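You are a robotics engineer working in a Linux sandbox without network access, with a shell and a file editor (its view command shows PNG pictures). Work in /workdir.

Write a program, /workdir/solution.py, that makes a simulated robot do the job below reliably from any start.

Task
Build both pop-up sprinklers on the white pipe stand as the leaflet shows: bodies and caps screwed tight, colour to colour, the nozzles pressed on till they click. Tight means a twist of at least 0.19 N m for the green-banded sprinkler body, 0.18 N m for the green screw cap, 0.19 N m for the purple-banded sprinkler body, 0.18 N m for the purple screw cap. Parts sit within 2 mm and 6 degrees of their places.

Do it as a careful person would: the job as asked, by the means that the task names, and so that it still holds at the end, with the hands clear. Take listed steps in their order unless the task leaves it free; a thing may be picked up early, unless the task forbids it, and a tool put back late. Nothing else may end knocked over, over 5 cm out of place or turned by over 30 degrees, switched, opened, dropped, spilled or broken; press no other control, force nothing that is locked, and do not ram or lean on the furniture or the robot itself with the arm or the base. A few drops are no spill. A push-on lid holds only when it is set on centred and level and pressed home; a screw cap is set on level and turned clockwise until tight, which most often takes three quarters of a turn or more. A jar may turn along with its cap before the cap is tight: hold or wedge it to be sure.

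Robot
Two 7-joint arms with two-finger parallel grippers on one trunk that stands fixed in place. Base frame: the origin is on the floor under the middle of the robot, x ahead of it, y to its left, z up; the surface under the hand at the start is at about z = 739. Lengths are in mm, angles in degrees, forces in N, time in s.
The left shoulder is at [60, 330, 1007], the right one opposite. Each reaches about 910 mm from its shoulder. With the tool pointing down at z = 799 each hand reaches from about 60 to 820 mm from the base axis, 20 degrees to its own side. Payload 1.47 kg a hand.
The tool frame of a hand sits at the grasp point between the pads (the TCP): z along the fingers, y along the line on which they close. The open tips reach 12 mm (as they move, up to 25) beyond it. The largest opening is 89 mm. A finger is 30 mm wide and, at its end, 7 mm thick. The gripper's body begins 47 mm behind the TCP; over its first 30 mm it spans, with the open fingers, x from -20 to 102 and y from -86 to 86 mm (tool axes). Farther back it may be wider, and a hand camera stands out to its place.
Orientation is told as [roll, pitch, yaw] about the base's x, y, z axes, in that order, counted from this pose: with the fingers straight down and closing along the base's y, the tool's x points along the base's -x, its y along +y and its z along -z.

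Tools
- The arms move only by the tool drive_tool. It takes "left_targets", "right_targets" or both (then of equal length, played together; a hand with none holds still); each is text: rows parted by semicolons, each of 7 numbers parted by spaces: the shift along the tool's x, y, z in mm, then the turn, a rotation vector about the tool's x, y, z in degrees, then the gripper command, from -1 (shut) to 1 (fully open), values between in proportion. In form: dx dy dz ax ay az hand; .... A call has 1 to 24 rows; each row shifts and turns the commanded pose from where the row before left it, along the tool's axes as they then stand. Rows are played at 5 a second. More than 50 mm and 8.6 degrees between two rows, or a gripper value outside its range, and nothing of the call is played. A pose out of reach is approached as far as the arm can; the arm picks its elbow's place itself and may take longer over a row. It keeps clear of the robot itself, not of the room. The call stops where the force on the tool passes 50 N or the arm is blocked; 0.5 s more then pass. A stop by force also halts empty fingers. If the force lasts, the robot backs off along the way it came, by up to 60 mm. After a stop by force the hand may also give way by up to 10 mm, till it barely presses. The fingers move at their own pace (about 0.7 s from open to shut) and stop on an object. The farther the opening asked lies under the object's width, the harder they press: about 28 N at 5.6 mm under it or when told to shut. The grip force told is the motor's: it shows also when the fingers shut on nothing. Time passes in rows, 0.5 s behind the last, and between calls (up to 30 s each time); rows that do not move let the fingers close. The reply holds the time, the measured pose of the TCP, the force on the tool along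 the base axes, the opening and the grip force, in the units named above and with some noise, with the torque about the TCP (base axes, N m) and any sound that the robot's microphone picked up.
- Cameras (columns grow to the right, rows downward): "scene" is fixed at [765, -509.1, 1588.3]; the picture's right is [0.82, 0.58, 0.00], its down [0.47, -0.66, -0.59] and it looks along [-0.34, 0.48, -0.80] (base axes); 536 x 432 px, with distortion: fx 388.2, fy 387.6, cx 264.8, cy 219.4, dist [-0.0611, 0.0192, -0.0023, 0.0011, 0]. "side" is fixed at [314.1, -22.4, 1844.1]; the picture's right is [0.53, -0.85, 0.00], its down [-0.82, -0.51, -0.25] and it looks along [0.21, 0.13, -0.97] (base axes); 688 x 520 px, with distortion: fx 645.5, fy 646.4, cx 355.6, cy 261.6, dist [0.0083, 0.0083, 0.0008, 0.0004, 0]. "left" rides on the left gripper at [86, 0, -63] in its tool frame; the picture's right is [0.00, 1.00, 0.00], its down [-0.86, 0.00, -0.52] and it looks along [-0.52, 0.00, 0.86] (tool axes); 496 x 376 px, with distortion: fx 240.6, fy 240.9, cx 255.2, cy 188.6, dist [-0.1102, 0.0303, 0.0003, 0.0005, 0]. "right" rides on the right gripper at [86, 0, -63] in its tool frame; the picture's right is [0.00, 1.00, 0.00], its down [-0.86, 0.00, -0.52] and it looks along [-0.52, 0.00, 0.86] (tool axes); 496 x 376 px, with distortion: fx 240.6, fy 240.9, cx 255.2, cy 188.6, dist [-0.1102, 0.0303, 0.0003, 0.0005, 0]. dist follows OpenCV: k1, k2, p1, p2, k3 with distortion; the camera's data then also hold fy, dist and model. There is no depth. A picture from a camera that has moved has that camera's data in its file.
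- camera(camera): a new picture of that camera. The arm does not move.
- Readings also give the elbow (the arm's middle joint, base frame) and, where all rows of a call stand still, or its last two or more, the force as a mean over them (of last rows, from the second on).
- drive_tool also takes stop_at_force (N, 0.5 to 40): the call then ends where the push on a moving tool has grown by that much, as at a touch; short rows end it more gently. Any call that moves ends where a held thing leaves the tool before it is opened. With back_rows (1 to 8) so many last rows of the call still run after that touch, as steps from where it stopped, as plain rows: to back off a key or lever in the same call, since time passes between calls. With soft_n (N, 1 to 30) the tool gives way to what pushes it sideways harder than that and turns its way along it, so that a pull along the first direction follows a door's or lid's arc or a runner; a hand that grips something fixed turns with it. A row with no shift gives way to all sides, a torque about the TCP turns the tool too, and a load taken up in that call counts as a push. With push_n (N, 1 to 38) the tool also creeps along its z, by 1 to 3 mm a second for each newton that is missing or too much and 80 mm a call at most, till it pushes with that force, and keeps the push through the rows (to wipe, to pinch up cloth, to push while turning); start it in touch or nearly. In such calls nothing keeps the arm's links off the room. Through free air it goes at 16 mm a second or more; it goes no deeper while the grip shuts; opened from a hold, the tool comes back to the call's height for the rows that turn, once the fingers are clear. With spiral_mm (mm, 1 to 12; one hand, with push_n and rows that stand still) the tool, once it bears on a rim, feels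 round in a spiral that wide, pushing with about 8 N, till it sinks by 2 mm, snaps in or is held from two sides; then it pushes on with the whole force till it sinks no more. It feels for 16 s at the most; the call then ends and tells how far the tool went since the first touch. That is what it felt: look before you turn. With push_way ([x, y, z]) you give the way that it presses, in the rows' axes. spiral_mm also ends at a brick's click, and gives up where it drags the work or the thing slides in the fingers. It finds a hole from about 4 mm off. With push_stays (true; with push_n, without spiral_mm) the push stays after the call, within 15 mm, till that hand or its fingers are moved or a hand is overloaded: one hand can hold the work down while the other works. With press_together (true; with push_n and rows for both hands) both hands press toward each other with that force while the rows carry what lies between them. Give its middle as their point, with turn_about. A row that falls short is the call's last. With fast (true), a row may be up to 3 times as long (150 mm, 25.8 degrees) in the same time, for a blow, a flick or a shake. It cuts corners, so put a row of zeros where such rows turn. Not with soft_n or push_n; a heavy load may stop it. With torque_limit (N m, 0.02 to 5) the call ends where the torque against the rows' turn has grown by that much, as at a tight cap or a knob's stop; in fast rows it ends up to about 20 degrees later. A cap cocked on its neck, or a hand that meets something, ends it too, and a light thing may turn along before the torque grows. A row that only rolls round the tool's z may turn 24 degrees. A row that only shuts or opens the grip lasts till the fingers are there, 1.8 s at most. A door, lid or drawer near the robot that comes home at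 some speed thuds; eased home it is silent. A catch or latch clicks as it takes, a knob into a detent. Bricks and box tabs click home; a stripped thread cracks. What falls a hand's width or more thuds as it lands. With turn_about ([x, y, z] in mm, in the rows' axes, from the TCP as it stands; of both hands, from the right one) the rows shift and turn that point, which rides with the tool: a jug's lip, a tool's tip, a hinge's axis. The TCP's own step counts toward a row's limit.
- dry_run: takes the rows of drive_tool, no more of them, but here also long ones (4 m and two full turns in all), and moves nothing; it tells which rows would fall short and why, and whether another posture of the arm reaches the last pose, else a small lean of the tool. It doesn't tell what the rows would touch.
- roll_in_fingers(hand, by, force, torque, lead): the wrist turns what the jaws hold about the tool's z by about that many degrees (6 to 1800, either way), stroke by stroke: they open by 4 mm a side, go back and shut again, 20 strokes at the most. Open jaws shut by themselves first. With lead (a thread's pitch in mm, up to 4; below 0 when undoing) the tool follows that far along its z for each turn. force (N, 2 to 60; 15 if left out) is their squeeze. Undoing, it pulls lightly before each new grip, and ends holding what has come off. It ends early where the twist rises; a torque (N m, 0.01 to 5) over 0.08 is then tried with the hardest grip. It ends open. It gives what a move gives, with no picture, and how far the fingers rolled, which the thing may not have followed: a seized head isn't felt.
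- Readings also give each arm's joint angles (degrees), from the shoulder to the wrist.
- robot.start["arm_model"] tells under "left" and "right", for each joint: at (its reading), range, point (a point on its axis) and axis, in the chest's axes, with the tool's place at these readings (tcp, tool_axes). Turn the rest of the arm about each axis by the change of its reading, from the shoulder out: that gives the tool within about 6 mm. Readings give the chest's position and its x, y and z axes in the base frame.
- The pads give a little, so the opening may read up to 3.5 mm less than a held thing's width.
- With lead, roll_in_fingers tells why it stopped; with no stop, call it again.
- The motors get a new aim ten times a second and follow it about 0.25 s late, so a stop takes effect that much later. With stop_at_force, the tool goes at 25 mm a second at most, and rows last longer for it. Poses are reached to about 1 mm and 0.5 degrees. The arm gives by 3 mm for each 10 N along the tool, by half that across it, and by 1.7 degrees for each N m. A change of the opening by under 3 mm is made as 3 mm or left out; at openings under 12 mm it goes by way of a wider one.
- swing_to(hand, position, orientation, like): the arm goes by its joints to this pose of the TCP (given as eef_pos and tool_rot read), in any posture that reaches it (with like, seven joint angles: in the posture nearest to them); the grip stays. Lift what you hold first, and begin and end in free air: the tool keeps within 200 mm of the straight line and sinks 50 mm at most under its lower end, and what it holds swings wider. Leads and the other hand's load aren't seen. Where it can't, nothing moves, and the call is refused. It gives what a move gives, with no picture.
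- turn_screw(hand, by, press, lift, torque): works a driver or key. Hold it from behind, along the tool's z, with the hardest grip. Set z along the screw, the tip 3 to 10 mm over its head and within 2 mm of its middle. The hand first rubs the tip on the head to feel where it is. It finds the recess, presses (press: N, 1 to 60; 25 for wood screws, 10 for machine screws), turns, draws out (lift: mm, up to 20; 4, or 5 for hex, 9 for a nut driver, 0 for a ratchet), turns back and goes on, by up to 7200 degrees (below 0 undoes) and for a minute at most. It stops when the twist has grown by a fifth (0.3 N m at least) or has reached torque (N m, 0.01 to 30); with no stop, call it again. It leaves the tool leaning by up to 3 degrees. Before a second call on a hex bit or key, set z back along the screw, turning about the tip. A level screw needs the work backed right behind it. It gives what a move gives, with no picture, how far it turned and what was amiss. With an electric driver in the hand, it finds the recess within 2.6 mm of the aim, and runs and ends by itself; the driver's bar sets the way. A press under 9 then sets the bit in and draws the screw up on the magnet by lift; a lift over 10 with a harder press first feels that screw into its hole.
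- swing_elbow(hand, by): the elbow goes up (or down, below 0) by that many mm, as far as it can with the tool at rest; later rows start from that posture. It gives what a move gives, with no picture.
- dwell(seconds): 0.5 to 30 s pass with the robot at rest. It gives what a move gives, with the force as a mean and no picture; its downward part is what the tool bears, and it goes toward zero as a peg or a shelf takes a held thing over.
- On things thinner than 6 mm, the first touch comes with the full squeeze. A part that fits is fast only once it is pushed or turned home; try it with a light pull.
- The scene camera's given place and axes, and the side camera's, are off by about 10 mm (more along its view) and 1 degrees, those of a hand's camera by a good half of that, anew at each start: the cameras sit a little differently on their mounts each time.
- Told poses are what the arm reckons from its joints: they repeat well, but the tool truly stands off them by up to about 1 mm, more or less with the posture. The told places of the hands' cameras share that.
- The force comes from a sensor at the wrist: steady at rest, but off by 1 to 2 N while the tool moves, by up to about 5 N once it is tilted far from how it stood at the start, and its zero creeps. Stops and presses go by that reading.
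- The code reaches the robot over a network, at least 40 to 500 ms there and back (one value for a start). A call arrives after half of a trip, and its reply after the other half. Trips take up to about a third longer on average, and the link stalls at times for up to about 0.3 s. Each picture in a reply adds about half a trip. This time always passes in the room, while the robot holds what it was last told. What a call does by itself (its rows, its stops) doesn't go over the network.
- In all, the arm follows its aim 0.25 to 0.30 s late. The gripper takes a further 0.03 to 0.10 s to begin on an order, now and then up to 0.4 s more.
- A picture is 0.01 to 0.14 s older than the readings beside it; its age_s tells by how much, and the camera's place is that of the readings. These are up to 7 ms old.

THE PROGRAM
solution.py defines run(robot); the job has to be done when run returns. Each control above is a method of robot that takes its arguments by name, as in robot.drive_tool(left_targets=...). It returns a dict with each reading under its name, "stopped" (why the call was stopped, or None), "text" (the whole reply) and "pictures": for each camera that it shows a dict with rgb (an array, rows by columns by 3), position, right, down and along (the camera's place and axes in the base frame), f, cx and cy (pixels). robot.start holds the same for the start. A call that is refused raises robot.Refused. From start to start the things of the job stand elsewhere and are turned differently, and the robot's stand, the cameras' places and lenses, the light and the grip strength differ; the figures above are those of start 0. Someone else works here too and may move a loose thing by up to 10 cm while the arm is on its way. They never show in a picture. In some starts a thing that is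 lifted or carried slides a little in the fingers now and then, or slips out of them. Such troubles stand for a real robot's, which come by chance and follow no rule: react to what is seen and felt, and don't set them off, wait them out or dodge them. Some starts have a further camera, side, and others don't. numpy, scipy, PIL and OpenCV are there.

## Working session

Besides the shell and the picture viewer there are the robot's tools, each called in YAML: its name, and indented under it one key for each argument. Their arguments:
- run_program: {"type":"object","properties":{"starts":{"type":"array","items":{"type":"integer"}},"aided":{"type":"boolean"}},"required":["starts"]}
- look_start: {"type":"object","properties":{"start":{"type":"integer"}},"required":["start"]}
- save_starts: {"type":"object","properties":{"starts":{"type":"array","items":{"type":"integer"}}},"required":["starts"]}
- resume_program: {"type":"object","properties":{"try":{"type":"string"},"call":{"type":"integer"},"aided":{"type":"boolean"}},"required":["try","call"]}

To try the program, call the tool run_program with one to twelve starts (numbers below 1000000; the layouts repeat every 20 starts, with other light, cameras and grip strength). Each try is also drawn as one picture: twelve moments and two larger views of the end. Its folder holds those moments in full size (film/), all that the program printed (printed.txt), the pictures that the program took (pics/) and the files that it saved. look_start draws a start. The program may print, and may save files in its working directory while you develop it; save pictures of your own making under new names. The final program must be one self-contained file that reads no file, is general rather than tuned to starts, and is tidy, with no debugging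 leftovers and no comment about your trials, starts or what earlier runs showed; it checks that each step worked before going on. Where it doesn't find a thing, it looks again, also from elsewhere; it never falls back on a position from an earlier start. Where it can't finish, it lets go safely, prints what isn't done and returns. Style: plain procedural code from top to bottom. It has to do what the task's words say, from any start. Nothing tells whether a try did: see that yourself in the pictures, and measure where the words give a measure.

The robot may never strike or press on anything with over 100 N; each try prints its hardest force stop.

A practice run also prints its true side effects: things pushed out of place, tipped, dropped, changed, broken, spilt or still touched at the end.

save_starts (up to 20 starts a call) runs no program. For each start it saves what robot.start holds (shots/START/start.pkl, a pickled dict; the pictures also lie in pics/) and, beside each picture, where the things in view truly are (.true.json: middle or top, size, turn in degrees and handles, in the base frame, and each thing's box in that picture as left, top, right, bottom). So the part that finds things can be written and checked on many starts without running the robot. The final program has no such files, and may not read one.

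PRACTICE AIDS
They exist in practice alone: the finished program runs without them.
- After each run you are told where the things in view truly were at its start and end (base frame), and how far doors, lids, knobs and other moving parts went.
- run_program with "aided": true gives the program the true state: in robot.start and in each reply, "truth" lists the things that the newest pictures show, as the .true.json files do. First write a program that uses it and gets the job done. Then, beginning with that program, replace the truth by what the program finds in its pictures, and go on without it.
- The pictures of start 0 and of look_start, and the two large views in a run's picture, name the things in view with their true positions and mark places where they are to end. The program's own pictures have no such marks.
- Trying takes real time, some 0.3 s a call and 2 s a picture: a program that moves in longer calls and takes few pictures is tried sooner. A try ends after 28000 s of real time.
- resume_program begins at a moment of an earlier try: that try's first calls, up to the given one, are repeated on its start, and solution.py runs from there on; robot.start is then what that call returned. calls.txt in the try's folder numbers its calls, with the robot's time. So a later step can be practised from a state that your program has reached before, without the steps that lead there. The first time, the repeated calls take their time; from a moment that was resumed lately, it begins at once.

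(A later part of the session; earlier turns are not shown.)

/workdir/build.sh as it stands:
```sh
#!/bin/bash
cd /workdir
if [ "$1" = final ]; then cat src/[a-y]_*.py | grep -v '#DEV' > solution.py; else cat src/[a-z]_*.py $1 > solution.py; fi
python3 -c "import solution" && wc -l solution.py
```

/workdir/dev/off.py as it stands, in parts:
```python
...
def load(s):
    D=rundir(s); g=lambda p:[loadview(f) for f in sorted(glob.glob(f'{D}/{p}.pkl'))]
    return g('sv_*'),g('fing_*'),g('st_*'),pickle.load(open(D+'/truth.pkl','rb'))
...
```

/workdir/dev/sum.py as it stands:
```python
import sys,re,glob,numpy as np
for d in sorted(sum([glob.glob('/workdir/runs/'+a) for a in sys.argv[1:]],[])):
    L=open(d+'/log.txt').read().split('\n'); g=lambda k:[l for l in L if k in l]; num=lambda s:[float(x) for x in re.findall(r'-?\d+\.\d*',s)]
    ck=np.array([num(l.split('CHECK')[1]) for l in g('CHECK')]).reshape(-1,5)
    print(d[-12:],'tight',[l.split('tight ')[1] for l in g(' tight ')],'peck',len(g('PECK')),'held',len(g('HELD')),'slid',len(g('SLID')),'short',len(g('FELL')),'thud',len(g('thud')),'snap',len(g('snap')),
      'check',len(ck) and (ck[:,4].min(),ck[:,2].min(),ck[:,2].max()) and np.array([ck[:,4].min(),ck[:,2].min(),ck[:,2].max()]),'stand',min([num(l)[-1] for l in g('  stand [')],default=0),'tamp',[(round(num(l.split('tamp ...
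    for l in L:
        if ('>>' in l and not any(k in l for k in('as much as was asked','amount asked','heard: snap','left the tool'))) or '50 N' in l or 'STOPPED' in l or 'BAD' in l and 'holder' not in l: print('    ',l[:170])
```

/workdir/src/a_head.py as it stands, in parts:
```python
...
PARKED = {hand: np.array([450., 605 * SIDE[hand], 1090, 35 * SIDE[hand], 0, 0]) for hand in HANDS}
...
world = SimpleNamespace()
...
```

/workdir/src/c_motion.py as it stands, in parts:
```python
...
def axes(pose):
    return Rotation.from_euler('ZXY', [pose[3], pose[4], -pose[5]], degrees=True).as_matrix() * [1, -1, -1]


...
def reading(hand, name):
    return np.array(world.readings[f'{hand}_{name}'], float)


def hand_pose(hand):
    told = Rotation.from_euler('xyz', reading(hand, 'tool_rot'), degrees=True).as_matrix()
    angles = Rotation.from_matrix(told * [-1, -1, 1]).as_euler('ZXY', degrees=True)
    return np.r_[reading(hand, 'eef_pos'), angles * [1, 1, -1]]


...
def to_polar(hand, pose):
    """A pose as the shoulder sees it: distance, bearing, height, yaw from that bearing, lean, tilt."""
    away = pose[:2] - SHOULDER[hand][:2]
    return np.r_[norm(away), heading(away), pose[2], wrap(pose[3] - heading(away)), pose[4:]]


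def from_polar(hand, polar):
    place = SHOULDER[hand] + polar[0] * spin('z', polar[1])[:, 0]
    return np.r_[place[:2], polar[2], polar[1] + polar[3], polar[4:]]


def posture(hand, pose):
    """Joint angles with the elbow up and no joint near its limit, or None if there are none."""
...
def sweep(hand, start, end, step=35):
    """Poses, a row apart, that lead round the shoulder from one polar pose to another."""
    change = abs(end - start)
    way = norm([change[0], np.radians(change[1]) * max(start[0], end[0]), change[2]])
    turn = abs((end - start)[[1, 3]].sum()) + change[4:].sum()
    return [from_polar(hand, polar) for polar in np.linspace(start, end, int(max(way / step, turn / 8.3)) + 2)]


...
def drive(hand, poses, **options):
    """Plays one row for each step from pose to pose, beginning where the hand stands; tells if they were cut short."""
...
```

run_program:
  starts: [92,93,94,96,97,98,99]
  aided: true

```text
start 92: the program ran to its end; ended at 2780 s after 1754 calls; force stops 0; side effects: none; picture: runs/031_start92/film.png
truly, at the start (base frame, mm): white pipe stand middle [590.0, 82.0, 766.0], turned -52.0 degrees; short riser stem middle [400.0, 323.0, 789.0], turned 122.0 degrees; short riser spring middle [314.0, 260.0, 769.0], turned -11.0 degrees; wiper seal middle [547.0, 491.0, 746.0], turned 94.0 degrees; nozzle filter middle [518.0, 305.0, 750.0], turned -167.0 degrees; tall riser stem middle [568.0, -253.0, 806.0], turned -48.0 degrees; tall riser spring middle [507.0, -294.0, 799.0], turned -79.0 degrees; wiper seal middle [518.0, -143.0, 746.0], turned -44.0 degrees; nozzle filter middle [571.0, -206.0, 750.0], turned -112.0 degrees; green-banded sprinkler body middle [472.0, 370.0, 758.0], turned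 -164.0 degrees; green screw cap middle [469.0, 444.0, 748.0], turned -57.0 degrees; yellow spray nozzle middle [372.0, 133.0, 748.0], turned 98.0 degrees; purple-banded sprinkler body middle [843.0, -193.0, 758.0], turned -126.0 degrees; purple screw cap middle [389.0, -205.0, 748.0], turned 180.0 degrees; red spray nozzle middle [831.0, -94.0, 748.0], turned 44.0 degrees; wooden parts holder middle [375.0, 427.0, 758.0], turned -81.0 degrees
truly, at the end (base frame, mm): white pipe stand middle [587.0, 77.0, 766.0], turned -53.0 degrees; short riser stem middle [539.0, 116.0, 847.0], turned 86.0 degrees; short riser spring middle [539.0, 116.0, 831.0], turned -36.0 degrees; wiper seal middle [539.0, 116.0, 868.0], turned 53.0 degrees; nozzle filter middle [540.0, 116.0, 888.0], turned 167.0 degrees; tall riser stem middle [611.0, 19.0, 864.0], turned -36.0 degrees; tall riser spring middle [611.0, 19.0, 849.0], turned 81.0 degrees; wiper seal middle [611.0, 20.0, 903.0], turned -47.0 degrees; nozzle filter middle [611.0, 19.0, 922.0], turned -89.0 degrees; green-banded sprinkler body middle [539.0, 116.0, 824.0], turned 13.0 degrees; green screw cap middle [539.0, 116.0, 865.0], turned 42.0 degrees; yellow spray nozzle middle [539.0, 116.0, 898.0], turned 78.0 degrees; purple-banded sprinkler body middle [611.0, 20.0, 841.0], turned -77.0 degrees; purple screw cap middle [611.0, 20.0, 900.0], turned -37.0 degrees; red spray nozzle middle [611.0, 19.0, 933.0], turned -28.0 degrees; wooden parts holder middle [375.0, 427.0, 758.0], turned -81.0 degrees
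Trying again: the purple body is not under the hand.
Trying again: the purple body is not where it was.
Both sprinklers are built.

start 93: the program ran to its end; ended at 2554 s after 1636 calls; force stops 0; side effects: none; picture: runs/031_start93/film.png
truly, at the start (base frame, mm): white pipe stand middle [572.0, 80.0, 773.0], turned -84.0 degrees; short riser stem middle [320.0, 313.0, 796.0], turned 136.0 degrees; short riser spring middle [475.0, 247.0, 776.0], turned 111.0 degrees; wiper seal middle [401.0, 268.0, 753.0], turned 65.0 degrees; nozzle filter middle [421.0, 326.0, 757.0], turned 25.0 degrees; tall riser stem middle [361.0, 115.0, 813.0], turned -123.0 degrees; tall riser spring middle [458.0, -324.0, 806.0], turned -115.0 degrees; wiper seal middle [754.0, 19.0, 753.0], turned 1.0 degrees; nozzle filter middle [536.0, -381.0, 757.0], turned 173.0 degrees; green-banded sprinkler body middle [474.0, 397.0, 765.0], turned 97.0 degrees; green screw cap middle [685.0, 421.0, 755.0], turned 167.0 degrees; yellow spray nozzle middle [410.0, 45.0, 755.0], turned -175.0 degrees; purple-banded sprinkler body middle [658.0, -130.0, 765.0], turned -129.0 degrees; purple screw cap middle [665.0, -348.0, 755.0], turned -29.0 degrees; red spray nozzle middle [446.0, -67.0, 755.0], turned 74.0 degrees; wooden parts holder middle [471.0, -297.0, 765.0], turned -115.0 degrees
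truly, at the end (base frame, mm): white pipe stand middle [570.0, 78.0, 773.0], turned -86.0 degrees; short riser stem middle [550.0, 138.0, 854.0], turned 108.0 degrees; short riser spring middle [549.0, 138.0, 838.0], turned 78.0 degrees; wiper seal middle [551.0, 137.0, 875.0], turned 40.0 degrees; tall riser stem middle [559.0, 18.0, 871.0], turned -146.0 degrees; tall riser spring middle [558.0, 17.0, 856.0], turned -77.0 degrees; wiper seal middle [559.0, 17.0, 910.0], turned -17.0 degrees; nozzle filter middle [559.0, 18.0, 930.0], turned -139.0 degrees; green-banded sprinkler body middle [550.0, 137.0, 831.0], turned 118.0 degrees; green screw cap middle [550.0, 137.0, 872.0], turned -90.0 degrees; yellow spray nozzle middle [550.0, 138.0, 905.0], turned -156.0 degrees; purple-banded sprinkler body middle [560.0, 18.0, 849.0], turned 145.0 degrees; purple screw cap middle [560.0, 18.0, 907.0], turned 151.0 degrees; red spray nozzle middle [559.0, 17.0, 940.0], turned 73.0 degrees; wooden parts holder middle [353.0, 421.0, 765.0], turned -79.0 degrees
Both sprinklers are built.

start 94: the program ran to its end; ended at 2448 s after 1617 calls; force stops 0; side effects: none; picture: runs/031_start94/film.png
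truly, at the start (base frame, mm): white pipe stand middle [573.0, 239.0, 757.0], turned -83.0 degrees; short riser stem middle [711.0, 277.0, 780.0], turned 54.0 degrees; short riser spring middle [514.0, 578.0, 761.0], turned -98.0 degrees; wiper seal middle [408.0, 229.0, 738.0], turned 52.0 degrees; nozzle filter middle [563.0, 437.0, 742.0], turned -47.0 degrees; tall riser stem middle [608.0, -170.0, 798.0], turned 13.0 degrees; tall riser spring middle [489.0, -168.0, 790.0], turned -68.0 degrees; wiper seal middle [452.0, -270.0, 738.0], turned -97.0 degrees; nozzle filter middle [382.0, 84.0, 742.0], turned -33.0 degrees; green-banded sprinkler body middle [543.0, 497.0, 750.0], turned 177.0 degrees; green screw cap middle [758.0, 153.0, 740.0], turned 24.0 degrees; yellow spray nozzle middle [412.0, 397.0, 739.0], turned -139.0 degrees; purple-banded sprinkler body middle [780.0, -144.0, 750.0], turned 44.0 degrees; purple screw cap middle [616.0, 42.0, 740.0], turned 61.0 degrees; red spray nozzle middle [769.0, 70.0, 739.0], turned 9.0 degrees; wooden parts holder middle [478.0, -140.0, 750.0], turned -68.0 degrees
truly, at the end (base frame, mm): white pipe stand middle [569.0, 237.0, 757.0], turned -82.0 degrees; short riser stem middle [547.0, 295.0, 838.0], turned 42.0 degrees; short riser spring middle [547.0, 294.0, 823.0], turned -124.0 degrees; wiper seal middle [547.0, 294.0, 860.0], turned 67.0 degrees; nozzle filter middle [546.0, 295.0, 879.0], turned -61.0 degrees; tall riser stem middle [563.0, 175.0, 856.0], turned 38.0 degrees; wiper seal middle [563.0, 175.0, 895.0], turned -61.0 degrees; nozzle filter middle [564.0, 175.0, 914.0], turned -14.0 degrees; green-banded sprinkler body middle [547.0, 294.0, 816.0], turned 39.0 degrees; green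 screw cap middle [547.0, 294.0, 857.0], turned 176.0 degrees; yellow spray nozzle middle [547.0, 295.0, 890.0], turned -148.0 degrees; purple-banded sprinkler body middle [562.0, 175.0, 833.0], turned -91.0 degrees; purple screw cap middle [562.0, 175.0, 892.0], turned -145.0 degrees; red spray nozzle middle [564.0, 175.0, 925.0], turned 131.0 degrees; wooden parts holder middle [430.0, 516.0, 750.0], turned -86.0 degrees
Both sprinklers are built.

start 96: the program ran to its end; ended at 2534 s after 1587 calls; force stops 0; side effects: none; picture: runs/031_start96/film.png
truly, at the start (base frame, mm): white pipe stand middle [440.0, -67.0, 774.0], turned 59.0 degrees; short riser stem middle [584.0, 199.0, 797.0], turned 1.0 degrees; short riser spring middle [524.0, 314.0, 777.0], turned -107.0 degrees; wiper seal middle [461.0, 140.0, 754.0], turned 157.0 degrees; nozzle filter middle [416.0, 335.0, 758.0], turned 174.0 degrees; tall riser stem middle [565.0, -358.0, 814.0], turned -152.0 degrees; tall riser spring middle [292.0, -384.0, 806.0], turned -97.0 degrees; wiper seal middle [382.0, -421.0, 754.0], turned -83.0 degrees; nozzle filter middle [251.0, -444.0, 758.0], turned 83.0 degrees; green-banded sprinkler body middle [379.0, 200.0, 766.0], turned -168.0 degrees; green screw cap middle [255.0, 159.0, 756.0], turned -79.0 degrees; yellow spray nozzle middle [574.0, 311.0, 756.0], turned -23.0 degrees; purple-banded sprinkler body middle [237.0, -153.0, 766.0], turned 100.0 degrees; purple screw cap middle [451.0, -494.0, 756.0], turned 119.0 degrees; red spray nozzle middle [628.0, -311.0, 756.0], turned -2.0 degrees; wooden parts holder middle [326.0, 303.0, 766.0], turned -92.0 degrees
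truly, at the end (base frame, mm): white pipe stand middle [435.0, -73.0, 774.0], turned 57.0 degrees; short riser stem middle [415.0, -131.0, 855.0], turned -32.0 degrees; wiper seal middle [480.0, -30.0, 911.0], turned 132.0 degrees; nozzle filter middle [479.0, -31.0, 930.0], turned 132.0 degrees; tall riser stem middle [479.0, -30.0, 872.0], turned -119.0 degrees; tall riser spring middle [478.0, -30.0, 856.0], turned -58.0 degrees; wiper seal middle [415.0, -132.0, 876.0], turned -32.0 degrees; nozzle filter middle [416.0, -131.0, 896.0], turned 130.0 degrees; green-banded sprinkler body middle [415.0, -131.0, 832.0], turned -48.0 degrees; green screw cap middle [415.0, -131.0, 873.0], turned 24.0 degrees; yellow spray nozzle middle [415.0, -131.0, 906.0], turned -81.0 degrees; purple-banded sprinkler body middle [480.0, -30.0, 849.0], turned -42.0 degrees; purple screw cap middle [480.0, -30.0, 908.0], turned -45.0 degrees; red spray nozzle middle [479.0, -30.0, 942.0], turned 32.0 degrees; wooden parts holder middle [296.0, -355.0, 766.0], turned -97.0 degrees
Both sprinklers are built.

start 97: the program ran to its end; ended at 3085 s after 2088 calls; force stops 0; side effects: none; picture: runs/031_start97/film.png
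truly, at the start (base frame, mm): white pipe stand middle [612.0, -108.0, 768.0], turned 80.0 degrees; short riser stem middle [797.0, 149.0, 791.0], turned 112.0 degrees; short riser spring middle [465.0, 268.0, 771.0], turned -44.0 degrees; wiper seal middle [438.0, 39.0, 748.0], turned 143.0 degrees; nozzle filter middle [735.0, 76.0, 752.0], turned 158.0 degrees; tall riser stem middle [423.0, -98.0, 808.0], turned 13.0 degrees; tall riser spring middle [406.0, -409.0, 800.0], turned -142.0 degrees; wiper seal middle [660.0, -309.0, 748.0], turned 82.0 degrees; nozzle filter middle [337.0, -474.0, 752.0], turned -43.0 degrees; green-banded sprinkler body middle [471.0, 217.0, 760.0], turned -139.0 degrees; green screw cap middle [623.0, 86.0, 750.0], turned 162.0 degrees; yellow spray nozzle middle [648.0, 151.0, 750.0], turned -21.0 degrees; purple-banded sprinkler body middle [675.0, -413.0, 760.0], turned 35.0 degrees; purple screw cap middle [385.0, -228.0, 750.0], turned -127.0 degrees; red spray nozzle middle [340.0, -122.0, 750.0], turned 23.0 degrees; wooden parts holder middle [430.0, -390.0, 760.0], turned -142.0 degrees
truly, at the end (base frame, mm): white pipe stand middle [616.0, -103.0, 768.0], turned 81.0 degrees; short riser stem middle [623.0, -164.0, 849.0], turned 78.0 degrees; short riser spring middle [623.0, -164.0, 833.0], turned -89.0 degrees; wiper seal middle [640.0, -46.0, 905.0], turned 130.0 degrees; nozzle filter middle [735.0, 76.0, 752.0], turned 158.0 degrees; tall riser stem middle [640.0, -46.0, 866.0], turned 174.0 degrees; tall riser spring middle [641.0, -47.0, 850.0], turned 23.0 degrees; wiper seal middle [622.0, -165.0, 870.0], turned 98.0 degrees; nozzle filter middle [663.0, -753.0, 746.0], turned -115.0 degrees; green-banded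 sprinkler body middle [622.0, -164.0, 826.0], turned -109.0 degrees; green screw cap middle [622.0, -164.0, 867.0], turned -79.0 degrees; yellow spray nozzle middle [648.0, 151.0, 750.0], turned -21.0 degrees; purple-banded sprinkler body middle [640.0, -46.0, 843.0], turned -166.0 degrees; purple screw cap middle [640.0, -46.0, 902.0], turned 4.0 degrees; red spray nozzle middle [340.0, -122.0, 750.0], turned 23.0 degrees; wooden parts holder middle [430.0, -390.0, 760.0], turned -142.0 degrees
Trying again: the purple body has left the fingers.
Trying again: the purple body does not go in.
Trying again: the tall stem has left the fingers.
Trying again: the filter has left the fingers.
Trying again: the filter lies otherwise than it seemed.
Trying again: the right arm did not get aside.
Trying again: the right arm did not get aside.
Trying again: the right arm did not get aside.
Trying again: the right arm did not get aside.
Trying again: the right arm did not get aside.
Trying again: the right arm did not get aside.
Trying again: the right arm did not get aside.
Trying again: the right arm did not get aside.
Trying again: the right arm did not get aside.
Trying again: the right arm did not get aside.
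Trying again: the right arm did not get aside.
Trying again: the right arm did not get aside.
Trying again: the right arm did not get aside.
Trying again: the right arm did not get aside.
Trying again: the right arm did not get aside.
Trying again: the right arm did not get aside.
Trying again: the right arm did not get aside.
Trying again: the right arm did not get aside.
Trying again: the right arm did not get aside.
Trying again: the right arm did not get aside.
Trying again: the right arm did not get aside.
Trying again: the right arm did not get aside.
Trying again: the right arm did not get aside.
Stopped: the filter of the green sprinkler could not be fitted. Not done: filter (green), filter (purple), nozzle (green), nozzle (purple)

start 98: the program ran to its end; ended at 2667 s after 1772 calls; force stops 0; side effects: none; picture: runs/031_start98/film.png
truly, at the start (base frame, mm): white pipe stand middle [676.0, 34.0, 761.0], turned -109.0 degrees; short riser stem middle [828.0, 253.0, 784.0], turned -82.0 degrees; short riser spring middle [605.0, 271.0, 764.0], turned 141.0 degrees; wiper seal middle [765.0, 322.0, 742.0], turned -40.0 degrees; nozzle filter middle [541.0, 463.0, 746.0], turned -102.0 degrees; tall riser stem middle [450.0, -418.0, 802.0], turned -6.0 degrees; tall riser spring middle [359.0, -370.0, 794.0], turned -91.0 degrees; wiper seal middle [521.0, -267.0, 742.0], turned -32.0 degrees; nozzle filter middle [644.0, -326.0, 746.0], turned -138.0 degrees; green-banded sprinkler body middle [466.0, 217.0, 753.0], turned -139.0 degrees; green screw cap middle [502.0, 92.0, 744.0], turned -18.0 degrees; yellow spray nozzle middle [491.0, 350.0, 743.0], turned 55.0 degrees; purple-banded sprinkler body middle [420.0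, -199.0, 753.0], turned -150.0 degrees; purple screw cap middle [448.0, -16.0, 744.0], turned 176.0 degrees; red spray nozzle middle [536.0, -145.0, 743.0], turned 146.0 degrees; wooden parts holder middle [548.0, 335.0, 754.0], turned -104.0 degrees
truly, at the end (base frame, mm): white pipe stand middle [669.0, 31.0, 761.0], turned -112.0 degrees; short riser stem middle [677.0, 93.0, 842.0], turned -111.0 degrees; short riser spring middle [677.0, 93.0, 826.0], turned 119.0 degrees; wiper seal middle [678.0, 93.0, 864.0], turned -74.0 degrees; nozzle filter middle [676.0, 93.0, 883.0], turned -135.0 degrees; tall riser stem middle [632.0, -19.0, 860.0], turned 174.0 degrees; tall riser spring middle [633.0, -19.0, 844.0], turned 63.0 degrees; wiper seal middle [632.0, -19.0, 899.0], turned -10.0 degrees; nozzle filter middle [631.0, -19.0, 918.0], turned -113.0 degrees; green-banded sprinkler body middle [678.0, 92.0, 819.0], turned 54.0 degrees; green screw cap middle [678.0, 92.0, 861.0], turned 122.0 degrees; yellow spray nozzle middle [677.0, 93.0, 894.0], turned 49.0 degrees; purple-banded sprinkler body middle [633.0, -19.0, 837.0], turned -33.0 degrees; purple screw cap middle [633.0, -19.0, 896.0], turned -91.0 degrees; red spray nozzle middle [632.0, -19.0, 929.0], turned 157.0 degrees; wooden parts holder middle [360.0, -340.0, 754.0], turned -91.0 degrees
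Trying again: the right arm did not get there.
Trying again: the purple cap is not under the hand.
Trying again: the purple cap is not where it was.
Both sprinklers are built.

start 99: the program ran to its end; ended at 3021 s after 1727 calls; force stops 1, the hardest at 50 N; side effects: none; picture: runs/031_start99/film.png
truly, at the start (base frame, mm): white pipe stand middle [517.0, 112.0, 773.0], turned -106.0 degrees; short riser stem middle [644.0, 552.0, 796.0], turned -118.0 degrees; short riser spring middle [428.0, 557.0, 777.0], turned 174.0 degrees; wiper seal middle [671.0, 38.0, 754.0], turned -9.0 degrees; nozzle filter middle [588.0, 356.0, 758.0], turned 67.0 degrees; tall riser stem middle [742.0, 57.0, 814.0], turned -140.0 degrees; tall riser spring middle [384.0, -276.0, 806.0], turned -63.0 degrees; wiper seal middle [672.0, -273.0, 754.0], turned 56.0 degrees; nozzle filter middle [622.0, -226.0, 758.0], turned 118.0 degrees; green-banded sprinkler body middle [688.0, 328.0, 766.0], turned 143.0 degrees; green screw cap middle [450.0, 363.0, 756.0], turned -60.0 degrees; yellow spray nozzle middle [632.0, 481.0, 755.0], turned 137.0 degrees; purple-banded sprinkler body middle [686.0, -78.0, 766.0], turned 28.0 degrees; purple screw cap middle [534.0, -143.0, 756.0], turned 51.0 degrees; red spray nozzle middle [449.0, -55.0, 755.0], turned -68.0 degrees; wooden parts holder middle [370.0, -249.0, 766.0], turned -63.0 degrees
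truly, at the end (base frame, mm): white pipe stand middle [512.0, 114.0, 773.0], turned -107.0 degrees; short riser stem middle [515.0, 176.0, 855.0], turned -158.0 degrees; short riser spring middle [516.0, 175.0, 839.0], turned 121.0 degrees; wiper seal middle [515.0, 176.0, 876.0], turned -11.0 degrees; nozzle filter middle [516.0, 175.0, 895.0], turned 32.0 degrees; tall riser stem middle [480.0, 61.0, 872.0], turned -151.0 degrees; tall riser spring middle [479.0, 61.0, 857.0], turned -36.0 degrees; wiper seal middle [480.0, 61.0, 911.0], turned 81.0 degrees; nozzle filter middle [479.0, 61.0, 930.0], turned 144.0 degrees; green-banded sprinkler body middle [516.0, 175.0, 832.0], turned -120.0 degrees; green screw cap middle [516.0, 175.0, 873.0], turned 46.0 degrees; yellow spray nozzle middle [515.0, 176.0, 906.0], turned 108.0 degrees; purple-banded sprinkler body middle [480.0, 61.0, 849.0], turned 59.0 degrees; purple screw cap middle [480.0, 61.0, 908.0], turned -145.0 degrees; red spray nozzle middle [479.0, 60.0, 941.0], turned -55.0 degrees; wooden parts holder middle [495.0, 497.0, 766.0], turned -99.0 degrees
Trying again: the seal is not under the hand.
Trying again: the seal is not where it was.
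Both sprinklers are built.
```

```bash
cd /workdir && python3 dev/sum.py '031*' | cut -c1-230 | head -40; grep -n -B9 -A32 'RETRY the filter has left' runs/031_start97/log.txt | grep -v 'survey' | cut -c1-200 | head -60
```

```text
/031_start92 tight ['0.33 3', '0.31 3', '0.35 3', '0.32 3'] peck 0 held 0 slid 1 short 0 thud 0 snap 2 check [ 1.17 -0.73  1.71] stand 1.36 tamp [(11, 2.0), (9, 0.2), (25, -0.2)]
/031_start93 tight ['0.31 3', '0.31 3', '0.31 3', '0.31 3'] peck 0 held 0 slid 0 short 0 thud 0 snap 2 check [ 1.28 -0.81  1.43] stand 1.33 tamp [(10, 0.3), (11, 0.4), (21, -0.9), (25, -0.5)]
/031_start94 tight ['0.32 3', '0.31 3', '0.35 3', '0.34 3'] peck 2 held 0 slid 0 short 0 thud 0 snap 2 check [ 1.23 -1.04  0.56] stand 1.34 tamp [(8, 0.0), (8, 0.1)]
/031_start96 tight ['0.31 3', '0.32 3', '0.32 3', '0.31 3'] peck 0 held 0 slid 2 short 0 thud 0 snap 2 check [ 1.28 -1.51  1.66] stand 1.31 tamp [(10, 1.6), (8, -0.7), (25, -1.3)]
/031_start97 tight ['0.33 3', '0.31 3', '0.33 3', '0.33 3'] peck 19 held 1 slid 3 short 25 thud 1 snap 0 check [ 1.04 -1.24  0.58] stand 1.34 tamp []
     [3066 p189] STOPPED the filter of the green sprinkler could not be fitted
     [3075 p189]   >>  ['heard: thud'] {} 26.8
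/031_start98 tight ['0.31 3', '0.33 3', '0.32 3', '0.32 5'] peck 0 held 0 slid 0 short 1 thud 0 snap 2 check [ 1.16 -1.18  1.01] stand 1.3 tamp [(8, 0.9), (9, 0.6), (22, 0.1)]
/031_start99 tight ['0.31 3', '0.31 3', '0.32 3', '0.31 3'] peck 1 held 0 slid 0 short 0 thud 0 snap 2 check [ 1.24 -1.4   0.89] stand 1.33 tamp [(9, 0.4), (8, 0.8), (26, 0.1)]
     [1862 p117]   >> stopped in row 1 (right hand): the force on the tool passed its limit at 50 N (the readings are from after the stop); the commanded pose is now the measu
316-[2684 p165]   near (0.99, 'stand')
317-[2684 p165]   stand [ 0.1  0.1 -0.2] 1.46
318-[2701 p166] ELBOW [ 44.3 -60.6 -51.6 140.1 -42.9  88.3  44.4] [ -0.9 -34.3 -22.5 143.4 -13.2  69.4  15.2]
319-[2702 p167]   near (0.97, 'holder')
320-[2702 p167]    close filter [ 338. -474.  753.] 0 score 0.71 0.96 1.75 err 0.7 
321-[2708 p168]   low [-0.11 -0.06  0.22] z 0.06 0.93 0.88 0.86
322-[2713 p168]   gripped 12.8 13.4 [   0.82   -0.15   -0.   -359.93    0.     -0.1 ] [0.  0.1 0.  0.  0.  0. ] [-0.  -0.1  0. ]
323-[2714 p169]   load [-0.8  1.  -0.1  0. ] [0.86] [0.82] -0.2 12.8
324-[2730 p169]   >> stopped in row 4 (right hand): the held thing left the tool; the commanded pose is now the measured one [] {} 0.0
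325:[2730 p169] RETRY the filter has left the fingers
326-[2743 p170]   TRUTH nozzle filter [621.0, -265.0, 746.0] -53.0 82 [736.0, 757.0]
333-[2835 p181] table 741.7 stand [ 632.2 -105.1  741.3] 0.19 0.78
334-[2835 p181] PLAN filter [ 612. -269.  746.] 580 ('right', (-28.0, 14.049667509960674, 0.7), False)
335-[2856 p183]   near (0.76, 'filter')
336-[2856 p183]    close filter [ 622. -265.  747.] 82 score 0.83 0.73 1.53 err 1.1 
337-[2856 p183] RETRY the filter lies otherwise than it seemed
338-[2856 p183] PLAN filter [ 632. -261.  745.] 149 ('right', (45.0, 20.91621758725958, 1), True)
339-[2869 p185]   near (0.97, 'filter')
340-[2869 p185]   stand [-0.5 -0.2 -0.5] 1.44
341-[2887 p187]   near (0.94, 'holder')
342-[2887 p187]    close filter [ 622. -266.  747.] 78 score 0.81 0.81 1.5 err 0.8 
343-[2896 p188]   low [0.02 0.48 0.15] z -0.86 0.72 0.64 0.98
344-[2908 p188]   gripped 12.8 13.4 [ 0.04  0.21  0.48 -0.28  0.   -0.1 ] [0. 0. 0. 0. 0. 0.] [ 0.  -0.1  0.1]
345-[2910 p189]   TRUTH load off [-0.6 -0.5  0. ] tilt 82 79.3
346-[2910 p189]   load [-0.7  1.3  0.2  1. ] [0.61] [0.56] -0.4 12.8
347-[2918 p189] HIGH CARRY 33
348-[2918 p189] UNWIND [ -12.1   64.8   23.7   46.1  154.   -70.6 -121.3]
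349-[2923 p189] FELL SHORT right [ 627. -387.  992.  -52.   -0.    4.] [ 624. -386.  935.  -52.    1.    5.] [ -12.2   66.4   50.5   25.4  131.1  -93.  -121.2] None
350-[2923 p189] RETRY the right arm did not get aside
351-[2935 p189] HIGH CARRY 20
352-[2935 p189] UNWIND [-25.1  62.8  65.   63.  142.  -76.  -83.2]
353-[2942 p189] FELL SHORT right [ 450. -605. 1090.  -35.    0.    0.] [ 517. -503. 1061.  -46.    0.    1.] [ -25.    40.1   11.2   44.7  172.8  -95.  -150.6] None
354-[2942 p189] SWING AGAIN [ -25.    40.1   11.2   44.7  172.8  -95.  -150.6]
355-[2942 p189] SWING AGAIN [ -25.    40.1   11.2   44.7  172.8  -95.  -150.6]
356-[2942 p189] SWING AGAIN [ -25.    40.1   11.2   44.7  172.8  -95.  -150.6]
357-[2942 p189] RETRY the right arm did not get aside
```

```bash
cd /workdir && grep -h "ELBOW\|UNWIND\|HIGH\|SWING" runs/031_start{92,93,94,96,98,99}/log.txt | cut -c1-130 | head -30; grep -n -B7 'RETRY the right' runs/031_start98/log.txt | cut -c1-200;  grep -n -B3 -A2 '50 N' runs/031_start99/log.txt | cut -c1-250
```

```text
[681 p54] UNWIND [ 171.5  -31.4 -124.4  150.2   27.7  -40.6  -39.9]
[820 p51] ELBOW [ -43.7   47.9   88.3  101.2  -48.4   81.3 -118.1] [ -23.    17.2   49.7  104.2  -14.1   65.3 -140. ]
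[2280 p141] ELBOW [ -44.    47.6  105.5  115.   -45.6   83.9 -116.2] [ -68.5   12.   112.1  118.3  -12.1   66.9 -141.7]
[2426 p152] UNWIND [ 155.2  -29.  -119.3  126.5  -37.    44.8   27.2]
[441 p30] ELBOW [ -19.4   37.4  101.8  129.9  -55.1   57.2 -118.2] [ -54.4    8.3  128.5  133.5  -19.3   39.3 -142.8]
[708 p43] ELBOW [-19.4  51.6  86.7  94.5 -51.6  84.5 -36.9] [ 12.3  18.9  32.   97.7 -10.6  66.6 -61.7]
[1149 p74] ELBOW [ 31.4 -59.9 -31.6 151.1 -26.8  85.   25.9] [  6.2 -51.3 -14.7 152.6 -11.4  77.9   8.6]
[2010 p119] ELBOW [  7.4 -60.7 -26.3 153.3 -23.   85.1  14.2] [-11.7 -54.9 -13.6 154.2 -11.5  80.2   0.8]
[836 p55] ELBOW [  86.1   41.4 -110.9  130.6   40.5   72.1  115.6] [ 114.5   17.9 -130.6  132.9   15.3   60.1  135.9]
[861 p59] HIGH CARRY 35
[861 p59] UNWIND [ 142.7  -13.2 -138.7  112.6  -15.2   64.9  -31.4]
[870 p59] SWING AGAIN [ 108.5   -0.1 -143.6   96.5    0.1   83.5   -0.5]
[870 p59] SWING AGAIN [ 108.5   -0.1 -143.6   96.5    0.1   83.5   -0.5]
[870 p59] SWING AGAIN [ 108.5   -0.1 -143.6   96.5    0.1   83.5   -0.5]
[879 p59] HIGH CARRY 7
[879 p59] UNWIND [ 175.5  -56.3  -94.1   46.   -62.2  109.7 -121.1]
[1122 p74] ELBOW [ 62.5 -61.9 -50.6 143.1 -43.3  87.6  38.1] [ 17.2 -36.4 -20.6 146.6 -13.2  68.4   8.5]
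[1867 p123] ELBOW [  94.   -50.3  -50.6  120.2  -22.9  101.7 -111. ] [  39.1  -25.5  -18.5  121.9    1.    94.3 -141.9]
99-[854 p59]   load [ 0.  -0.9 -0.1 -0.4] [0.86] [0.85] 0.7 16.3
100-[861 p59] HIGH CARRY 35
101-[861 p59] UNWIND [ 142.7  -13.2 -138.7  112.6  -15.2   64.9  -31.4]
102-[870 p59] SWING AGAIN [ 108.5   -0.1 -143.6   96.5    0.1   83.5   -0.5]
103-[870 p59] SWING AGAIN [ 108.5   -0.1 -143.6   96.5    0.1   83.5   -0.5]
104-[870 p59] SWING AGAIN [ 108.5   -0.1 -143.6   96.5    0.1   83.5   -0.5]
105-[879 p59] FELL SHORT right [ 624.  -39. 1074.  175.    0.   -0.] [ 630.  -71. 1072.  166.   -0.   -0.] [ 175.5  -56.3  -94.1   46.   -62.2  109.7 -121.1] None
106:[879 p59] RETRY the right arm did not get there
181-[1796 p117]   load [ 1.2 -1.7 -0.   0.2] [0.83] [0.75] 0.6 23.1
182-[1796 p117]   aim [ 0.68  0.65 -0.  ] 0.64 [-1.54 -0.65  0.  ] 0.72
183-[1847 p117]   PECK 0.8 0
184:[1862 p117]   >> stopped in row 1 (right hand): the force on the tool passed its limit at 50 N (the readings are from after the stop); the commanded pose is now the measured one [] {} 23.1
185-[1867 p117]   FITTED seal [0.3 0.2 1.2] [-2.5 -2.3 11.5] False
186-[1884 p118]   TRUTH wiper seal [481.0, 61.0, 911.0] 88.0 0 [904.0, 918.0]
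```

```bash
cd /workdir && awk '$2>860 && $2<885' runs/031_start98/calls.txt | tr '\n' ';'; echo; awk '$2>2868 && $2<2945' runs/031_start97/calls.txt | tr '\n' ';' | sed 's/ s drive_tool//g'; python3 - <<'E'
import pickle,numpy as np
for n in range(184,190):
    x=pickle.load(open(f'/workdir/runs/031_start97/v{n:03d}.pkl','rb')); h=x['hand']; print(n,h,x['last'][h+'_eef_pos'],x['last'][h+'_tool_rot'],x['last'][h+'_joint angles'])
s=pickle.load(open('/workdir/shots/0/start.pkl','rb'))
for h in ('left','right'): print([j['range'] for j in s['arm_model'][h]['joints']] if 'joints' in s['arm_model'][h] else s['arm_model'][h])
E
```

```text
567 861.2 s drive_tool;568 863.0 s drive_tool;569 864.0 s drive_tool;570 866.6 s drive_tool;571 870.3 s swing_to;572 876.0 s drive_tool;573 877.0 s drive_tool;574 877.8 s drive_tool;575 878.6 s drive_tool;576 879.4 s drive_tool;
1882 2869.0 s dwell;1883 2869.2 s camera;1884 2879.4;1885 2880.5 s dwell;1886 2880.6 s camera;1887 2885.7;1888 2887.0 s dwell;1889 2887.1 s camera;1890 2889.9;1891 2891.6;1892 2893.4;1893 2895.3;1894 2896.4 s dwell;1895 2896.5 s camera;1896 2898.3;1897 2899.1;1898 2900.0;1899 2900.8;1900 2901.8;1901 2902.7;1902 2904.4;1903 2905.2;1904 2906.3;1905 2907.3;1906 2908.4;1907 2909.5 s dwell;1908 2909.6 s camera;1909 2911.2;1910 2917.9;1911 2920.1;1912 2921.1;1913 2922.0;1914 2923.0;1915 2928.5;1916 2929.6;1917 2933.5;1918 2934.9;1919 2936.4;1920 2937.7;1921 2939.7;1922 2940.8;1923 2941.6;1924 2942.5;184 right [623.5, -164.6, 978.8] [-0.1, -0.2, 51.0] [14.0, 22.5, 2.9, 85.5, -1.1, 71.8, 146.0]
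185 right [623.8, -164.9, 978.7] [0.2, -0.3, -159.1] [-3.0, 24.7, 24.9, 84.6, -10.8, 73.3, 2.1]
186 right [621.9, -265.3, 978.2] [0.1, -0.1, 21.0] [6.5, 18.1, 0.0, 91.9, 0.2, 69.9, 165.5]
187 right [621.3, -264.8, 978.3] [0.0, -0.3, -159.2] [-9.6, 19.3, 19.4, 91.4, -6.7, 70.8, -9.8]
188 right [606.6, -271.4, 796.3] [0.0, 45.0, -157.7] [-2.9, 22.8, 9.8, 123.2, 136.7, 12.5, -151.5]
189 right [607.5, -271.5, 771.6] [0.0, 44.9, -156.3] [-1.8, 26.3, 7.7, 122.5, 137.2, 15.6, -154.1]
{'at': [93.87, -41.24, -54.61, 122.12, -32.62, 85.6, -129.97], 'range': [[-175.0, 175.0], [-116.0, 118.0], [-175.0, 175.0], [-3.0, 181.0], [-175.0, 175.0], [-95.0, 178.0], [-175.0, 175.0]], 'point': [[60.0, 330.0, 0.0], [60.0, 330.0, 0.0], [73.0, 522.7, 220.3], [114.2, 497.0, 240.4], [368.7, 258.2, 279.2], [368.7, 258.2, 279.2], [417.5, 199.9, 182.2]], 'axis': [[0.0, 0.0, -1.0], [0.9977, -0.0675, 0.0], [-0.0445, -0.6577, -0.752], [0.6192, 0.5726, -0.5374], [-0.6403, 0.7643, 0.0766], [0.7666, 0.6422, 0.0001], [-0.0002, 0.0, 1.0]], 'slides': [False, False, False, False, False, False, False], 'tcp': [417.6, 199.9, 32.5], 'tool_axes': [[-1.0, 0.0002, -0.0002], [0.0002, 1.0, 0.0], [0.0002, 0.0, -1.0]]}
{'at': [45.2, -14.39, -6.87, 112.84, -1.72, 81.49, -141.19], 'range': [[-175.0, 175.0], [-116.0, 118.0], [-175.0, 175.0], [-3.0, 181.0], [-175.0, 175.0], [-95.0, 178.0], [-175.0, 175.0]], 'point': [[60.0, -330.0, 0.0], [60.0, -330.0, 0.0], [8.7, -381.7, 283.8], [48.7, -350.3, 296.8], [323.1, -132.7, 322.5], [323.1, -132.7, 322.5], [382.3, -85.1, 225.4]], 'axis': [[0.0, 0.0, 1.0], [-0.7095, 0.7047, 0.0], [-0.1751, -0.1763, 0.9686], [-0.6228, 0.7818, 0.0297], [0.7707, 0.6196, -0.1486], [-0.6266, 0.7794, 0.0], [-0.0005, -0.0004, -1.0]], 'slides': [False, False, False, False, False, False, False], 'tcp': [382.2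, -85.1, 75.6], 'tool_axes': [[-1.0, 0.0003, 0.0005], [0.0003, 1.0, -0.0004], [-0.0005, -0.0004, -1.0]]}
```

```bash
cd /workdir && cat > dev/h_swing.py <<'E'


def run(robot):
    vars(world).update(robot=robot, readings=dict(robot.start), load=None, opening={'right': 0}, clicked=False)
    h='right'
    say=lambda *t: print(*t, hand_pose(h).round(), reading(h,'joint angles').round())
    def sw(goal,like=True):
        goal=np.array(goal,float)
        angles = Rotation.from_matrix(axes(goal) * [-1, 1, -1]).as_euler('xyz', degrees=True)
        if like is True: like=posture(h,goal)
        try:
            world.readings.update(robot.swing_to(hand=h, position=goal[:3].tolist(), orientation=angles.tolist(), **({} if like is None else dict(like=list(map(float,like))))))
            say('ok',like is not None and np.round(like)); return True
        except robot.Refused as e: print('refused',goal,like is not None and np.round(like),e)
    say('start')
    if reading(h,'joint angles')[5]<0:
        for g in ([450,-605,1090,-35,0,0],[450,-605,1000,-35,0,0],[450,-605,1200,-35,0,0],[560,-500,1000,-20,0,0],[560,-500,1100,-20,0,30],[600,-500,1150,-20,0,60],[600,-500,1250,-20,0,85]):
            if sw(g): break
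        sw(PARKED[h])
    else:
        for g,l in (([450,-605,1090,-35,0,0],True),([450,-605,1090,-35,0,0],[40,0,-75,96,0,83,0]),([500,-640,1090,-35,0,0],True),([400,-570,1090,-35,0,0],True),([620,-330,1090,0,0,0],True)):
            if sw(g,l): break
        sw(PARKED[h])
E
./build.sh dev/h_swing.py
```

```text
1810 solution.py
```

resume_program:
  try: "031_start98"
  call: 570

```text
start 98: the program ran to its end; ended at 874 s after 2 calls; force stops 0; side effects: pu tall stem is still touched; picture: runs/032_start98/film.png
truly, at the start (base frame, mm): white pipe stand middle [676.0, 34.0, 761.0], turned -109.0 degrees; short riser stem middle [828.0, 253.0, 784.0], turned -82.0 degrees; short riser spring middle [605.0, 271.0, 764.0], turned 141.0 degrees; wiper seal middle [765.0, 322.0, 742.0], turned -40.0 degrees; nozzle filter middle [541.0, 463.0, 746.0], turned -102.0 degrees; tall riser stem middle [450.0, -418.0, 802.0], turned -6.0 degrees; tall riser spring middle [359.0, -370.0, 794.0], turned -91.0 degrees; wiper seal middle [521.0, -267.0, 742.0], turned -32.0 degrees; nozzle filter middle [644.0, -326.0, 746.0], turned -138.0 degrees; green-banded sprinkler body middle [466.0, 217.0, 753.0], turned -139.0 degrees; green screw cap middle [502.0, 92.0, 744.0], turned -18.0 degrees; yellow spray nozzle middle [491.0, 350.0, 743.0], turned 55.0 degrees; purple-banded sprinkler body middle [420.0, -199.0, 753.0], turned -150.0 degrees; purple screw cap middle [448.0, -16.0, 744.0], turned 176.0 degrees; red spray nozzle middle [536.0, -145.0, 743.0], turned 146.0 degrees; wooden parts holder middle [548.0, 335.0, 754.0], turned -104.0 degrees
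truly, at the end (base frame, mm): white pipe stand middle [673.0, 33.0, 761.0], turned -111.0 degrees; short riser stem middle [680.0, 94.0, 842.0], turned -103.0 degrees; short riser spring middle [605.0, 271.0, 764.0], turned 141.0 degrees; wiper seal middle [765.0, 322.0, 742.0], turned -40.0 degrees; nozzle filter middle [541.0, 463.0, 746.0], turned -102.0 degrees; tall riser stem middle [456.0, -609.0, 1018.0], turned -29.0 degrees; tall riser spring middle [359.0, -370.0, 794.0], turned -91.0 degrees; wiper seal middle [521.0, -267.0, 742.0], turned -32.0 degrees; nozzle filter middle [644.0, -326.0, 746.0], turned -138.0 degrees; green-banded sprinkler body middle [680.0, 94.0, 819.0], turned 61.0 degrees; green screw cap middle [502.0, 92.0, 744.0], turned -18.0 degrees; yellow spray nozzle middle [491.0, 350.0, 743.0], turned 55.0 degrees; purple-banded sprinkler body middle [637.0, -18.0, 837.0], turned -28.0 degrees; purple screw cap middle [448.0, -16.0, 744.0], turned 176.0 degrees; red spray nozzle middle [536.0, -145.0, 743.0], turned 146.0 degrees; wooden parts holder middle [360.0, -340.0, 754.0], turned -91.0 degrees
start [ 450. -605. 1089.  -35.    0.   -0.] [ 108.   -0. -144.   97.    0.   83.   -0.]
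ok [-35.  -0.  -0.  97.   0.  83.  -0.] [ 450. -605. 1090.  -35.    0.   -0.] [ 108.   -0. -144.   96.    0.   84.   -0.]
ok [-35.  -0.  -0.  97.   0.  83.  -0.] [ 450. -605. 1090.  -35.    0.   -0.] [ 108.   -0. -144.   97.    0.   84.   -0.]
```

resume_program:
  try: "031_start97"
  call: 1924

```text
start 97: the program ran to its end; ended at 2948 s after 8 calls; force stops 0; side effects: pu tall filter is still touched; picture: runs/033_start97/film.png
truly, at the start (base frame, mm): white pipe stand middle [612.0, -108.0, 768.0], turned 80.0 degrees; short riser stem middle [797.0, 149.0, 791.0], turned 112.0 degrees; short riser spring middle [465.0, 268.0, 771.0], turned -44.0 degrees; wiper seal middle [438.0, 39.0, 748.0], turned 143.0 degrees; nozzle filter middle [735.0, 76.0, 752.0], turned 158.0 degrees; tall riser stem middle [423.0, -98.0, 808.0], turned 13.0 degrees; tall riser spring middle [406.0, -409.0, 800.0], turned -142.0 degrees; wiper seal middle [660.0, -309.0, 748.0], turned 82.0 degrees; nozzle filter middle [337.0, -474.0, 752.0], turned -43.0 degrees; green-banded sprinkler body middle [471.0, 217.0, 760.0], turned -139.0 degrees; green screw cap middle [623.0, 86.0, 750.0], turned 162.0 degrees; yellow spray nozzle middle [648.0, 151.0, 750.0], turned -21.0 degrees; purple-banded sprinkler body middle [675.0, -413.0, 760.0], turned 35.0 degrees; purple screw cap middle [385.0, -228.0, 750.0], turned -127.0 degrees; red spray nozzle middle [340.0, -122.0, 750.0], turned 23.0 degrees; wooden parts holder middle [430.0, -390.0, 760.0], turned -142.0 degrees
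truly, at the end (base frame, mm): white pipe stand middle [616.0, -103.0, 768.0], turned 81.0 degrees; short riser stem middle [623.0, -164.0, 849.0], turned 78.0 degrees; short riser spring middle [623.0, -164.0, 833.0], turned -89.0 degrees; wiper seal middle [640.0, -46.0, 905.0], turned 130.0 degrees; nozzle filter middle [735.0, 76.0, 752.0], turned 158.0 degrees; tall riser stem middle [640.0, -46.0, 866.0], turned 174.0 degrees; tall riser spring middle [641.0, -47.0, 850.0], turned 23.0 degrees; wiper seal middle [622.0, -165.0, 870.0], turned 98.0 degrees; nozzle filter middle [627.0, -510.0, 1240.0], turned -146.0 degrees; green-banded sprinkler body middle [622.0, -164.0, 826.0], turned -109.0 degrees; green screw cap middle [622.0, -164.0, 867.0], turned -79.0 degrees; yellow spray nozzle middle [648.0, 151.0, 750.0], turned -21.0 degrees; purple-banded sprinkler body middle [640.0, -46.0, 843.0], turned -166.0 degrees; purple screw cap middle [640.0, -46.0, 902.0], turned 4.0 degrees; red spray nozzle middle [340.0, -122.0, 750.0], turned 23.0 degrees
start [ 517. -503. 1061.  -46.    0.    1.] [ -25.   40.   11.   45.  173.  -95. -151.]
refused [ 450. -605. 1090.  -35.    0.    0.] [-35.  -0.  -0.  97.   0.  83.  -0.] it found no way there; nothing moved
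refused [ 450. -605. 1000.  -35.    0.    0.] [-35.   0.   0. 111.   0.  69.  -0.] it found no way there; nothing moved
refused [ 450. -605. 1200.  -35.    0.    0.] [-35.   7.   0.  70.   0. 103.  -0.] it found no way there; nothing moved
refused [ 560. -500. 1000.  -20.    0.    0.] [-19.  10.   0.  99.   0.  71.   1.] it found no way there; nothing moved
refused [ 560. -500. 1100.  -20.    0.   30.] [-22. -12.   3. 120.   0.  43.   1.] it found no way there; nothing moved
refused [ 600. -500. 1150.  -20.    0.   60.] [-28. -15.  10. 133.  -3.   1.   6.] it found no way there; nothing moved
ok [-13. -14.   1. 134.  18. -26. -15.] [ 599. -500. 1250.  -20.    0.   85.] [ 45. -19. -43. 129.  47. -34. -54.]
refused [ 450. -605. 1090.  -35.    0.    0.] [-35.  -0.  -0.  97.   0.  83.  -0.] it found no way there; nothing moved
```

```bash
cd /workdir && python3 - <<'E'
s=open('dev/h_swing.py').read(); i=s.index("    if reading(h,'joint angles')[5]<0:")
open('dev/h_swing.py','w').write(s[:i]+'''    P=lambda d,z,t,b=-35: from_polar(h,np.array([d,b,z,0,0,t],float))
    sw(P(740,1200,60)) or sw(P(760,1280,80))
    sw(P(540,1090,0)) or sw(P(640,1120,30)) and sw(P(540,1090,0))
    for k in (1,-1):
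        print('flip')
        q=posture(h,P(760,1280,80)); q[4]=150*k; q[6]=-150*k; sw(P(760,1280,80),q)
        q=posture(h,P(600,980,0)); q[4]=170*k; q[5]=-80; q[6]=-160*k; sw(P(600,980,0),q)
        sw(P(740,1200,60)) or sw(P(760,1280,80))
        sw(P(540,1090,0)) or sw(P(640,1120,30)) and sw(P(540,1090,0))
    for q in ([140,-10,-170,90,0,80,0],[-170,-10,150,90,0,80,0]):
        print('wind')
        sw(P(540,1090,0),q); drive(h,sweep(h,to_polar(h,hand_pose(h)),to_polar(h,PARKED[h]))); say('drove')
        sw(P(540,1090,0))
''')
E
./build.sh dev/h_swing.py
```

```text
1815 solution.py
```

resume_program:
  try: "031_start97"
  call: 1924

```text
start 97: the program ran to its end; ended at 2947 s after 22 calls; force stops 0; side effects: pu tall filter is still touched; picture: runs/034_start97/film.png
truly, at the start (base frame, mm): white pipe stand middle [612.0, -108.0, 768.0], turned 80.0 degrees; short riser stem middle [797.0, 149.0, 791.0], turned 112.0 degrees; short riser spring middle [465.0, 268.0, 771.0], turned -44.0 degrees; wiper seal middle [438.0, 39.0, 748.0], turned 143.0 degrees; nozzle filter middle [735.0, 76.0, 752.0], turned 158.0 degrees; tall riser stem middle [423.0, -98.0, 808.0], turned 13.0 degrees; tall riser spring middle [406.0, -409.0, 800.0], turned -142.0 degrees; wiper seal middle [660.0, -309.0, 748.0], turned 82.0 degrees; nozzle filter middle [337.0, -474.0, 752.0], turned -43.0 degrees; green-banded sprinkler body middle [471.0, 217.0, 760.0], turned -139.0 degrees; green screw cap middle [623.0, 86.0, 750.0], turned 162.0 degrees; yellow spray nozzle middle [648.0, 151.0, 750.0], turned -21.0 degrees; purple-banded sprinkler body middle [675.0, -413.0, 760.0], turned 35.0 degrees; purple screw cap middle [385.0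, -228.0, 750.0], turned -127.0 degrees; red spray nozzle middle [340.0, -122.0, 750.0], turned 23.0 degrees; wooden parts holder middle [430.0, -390.0, 760.0], turned -142.0 degrees
truly, at the end (base frame, mm): white pipe stand middle [616.0, -103.0, 768.0], turned 81.0 degrees; short riser stem middle [623.0, -164.0, 849.0], turned 78.0 degrees; wiper seal middle [640.0, -46.0, 905.0], turned 130.0 degrees; nozzle filter middle [735.0, 76.0, 752.0], turned 158.0 degrees; tall riser stem middle [640.0, -46.0, 866.0], turned 174.0 degrees; wiper seal middle [622.0, -165.0, 870.0], turned 98.0 degrees; nozzle filter middle [489.0, -534.0, 1041.0], turned -82.0 degrees; green-banded sprinkler body middle [622.0, -164.0, 826.0], turned -109.0 degrees; green screw cap middle [622.0, -164.0, 867.0], turned -79.0 degrees; yellow spray nozzle middle [648.0, 151.0, 750.0], turned -21.0 degrees; purple-banded sprinkler body middle [640.0, -46.0, 843.0], turned -166.0 degrees; purple screw cap middle [640.0, -46.0, 902.0], turned 4.0 degrees; red spray nozzle middle [340.0, -122.0, 750.0], turned 23.0 degrees; wooden parts holder middle [430.0, -390.0, 760.0], turned -142.0 degrees
           0.           60.        ] [-35.  17.   0.  88.   0.  15.   0.] it found no way there; nothing moved
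refused [ 682.55555366 -765.91809163 1280.          -35.            0.           80.        ] [-35.  21.   0.  84.   0.  -5.   0.] it found no way there; nothing moved
refused [ 502.34210392 -639.73127563 1090.          -35.            0.            0.        ] [-35.  13.   0.  80.   0.  86.   0.] it found no way there; nothing moved
refused [ 584.25730834 -697.08891926 1120.          -35.            0.           30.        ] [-35.   9.  -0.  92.   0.  49.   0.] it found no way there; nothing moved
flip
refused [ 682.55555366 -765.91809163 1280.          -35.            0.           80.        ] [ -35.   21.    0.   84. -150.   -5.  150.] it found no way there; nothing moved
refused [ 551.49122657 -674.14586181  980.          -35.            0.            0.        ] [ -35.   26.    0.   81. -170.  -80.  160.] it found no way there; nothing moved
refused [ 666.17251277 -754.4465629  1200.          -35.            0.           60.        ] [-35.  17.   0.  88.   0.  15.   0.] it found no way there; nothing moved
refused [ 682.55555366 -765.91809163 1280.          -35.            0.           80.        ] [-35.  21.   0.  84.   0.  -5.   0.] it found no way there; nothing moved
refused [ 502.34210392 -639.73127563 1090.          -35.            0.            0.        ] [-35.  13.   0.  80.   0.  86.   0.] it found no way there; nothing moved
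refused [ 584.25730834 -697.08891926 1120.          -35.            0.           30.        ] [-35.   9.  -0.  92.   0.  49.   0.] it found no way there; nothing moved
wind
refused [ 502.34210392 -639.73127563 1090.          -35.            0.            0.        ] [ 140  -10 -170   90    0   80    0] it found no way there; nothing moved
drove [ 501. -530. 1067.  -44.    0.    1.] [ -29.   39.   12.   46.  172.  -95. -156.]
refused [ 502.34210392 -639.73127563 1090.          -35.            0.            0.        ] [-35.  13.   0.  80.   0.  86.   0.] it found no way there; nothing moved
wind
refused [ 502.34210392 -639.73127563 1090.          -35.            0.            0.        ] [-170  -10  150   90    0   80    0] it found no way there; nothing moved
drove [ 494. -539. 1071.  -43.    0.    1.] [ -31.   38.   13.   47.  172.  -95. -159.]
refused [ 502.34210392 -639.73127563 1090.          -35.            0.            0.        ] [-35.  13.   0.  80.   0.  86.   0.] it found no way there; nothing moved
```

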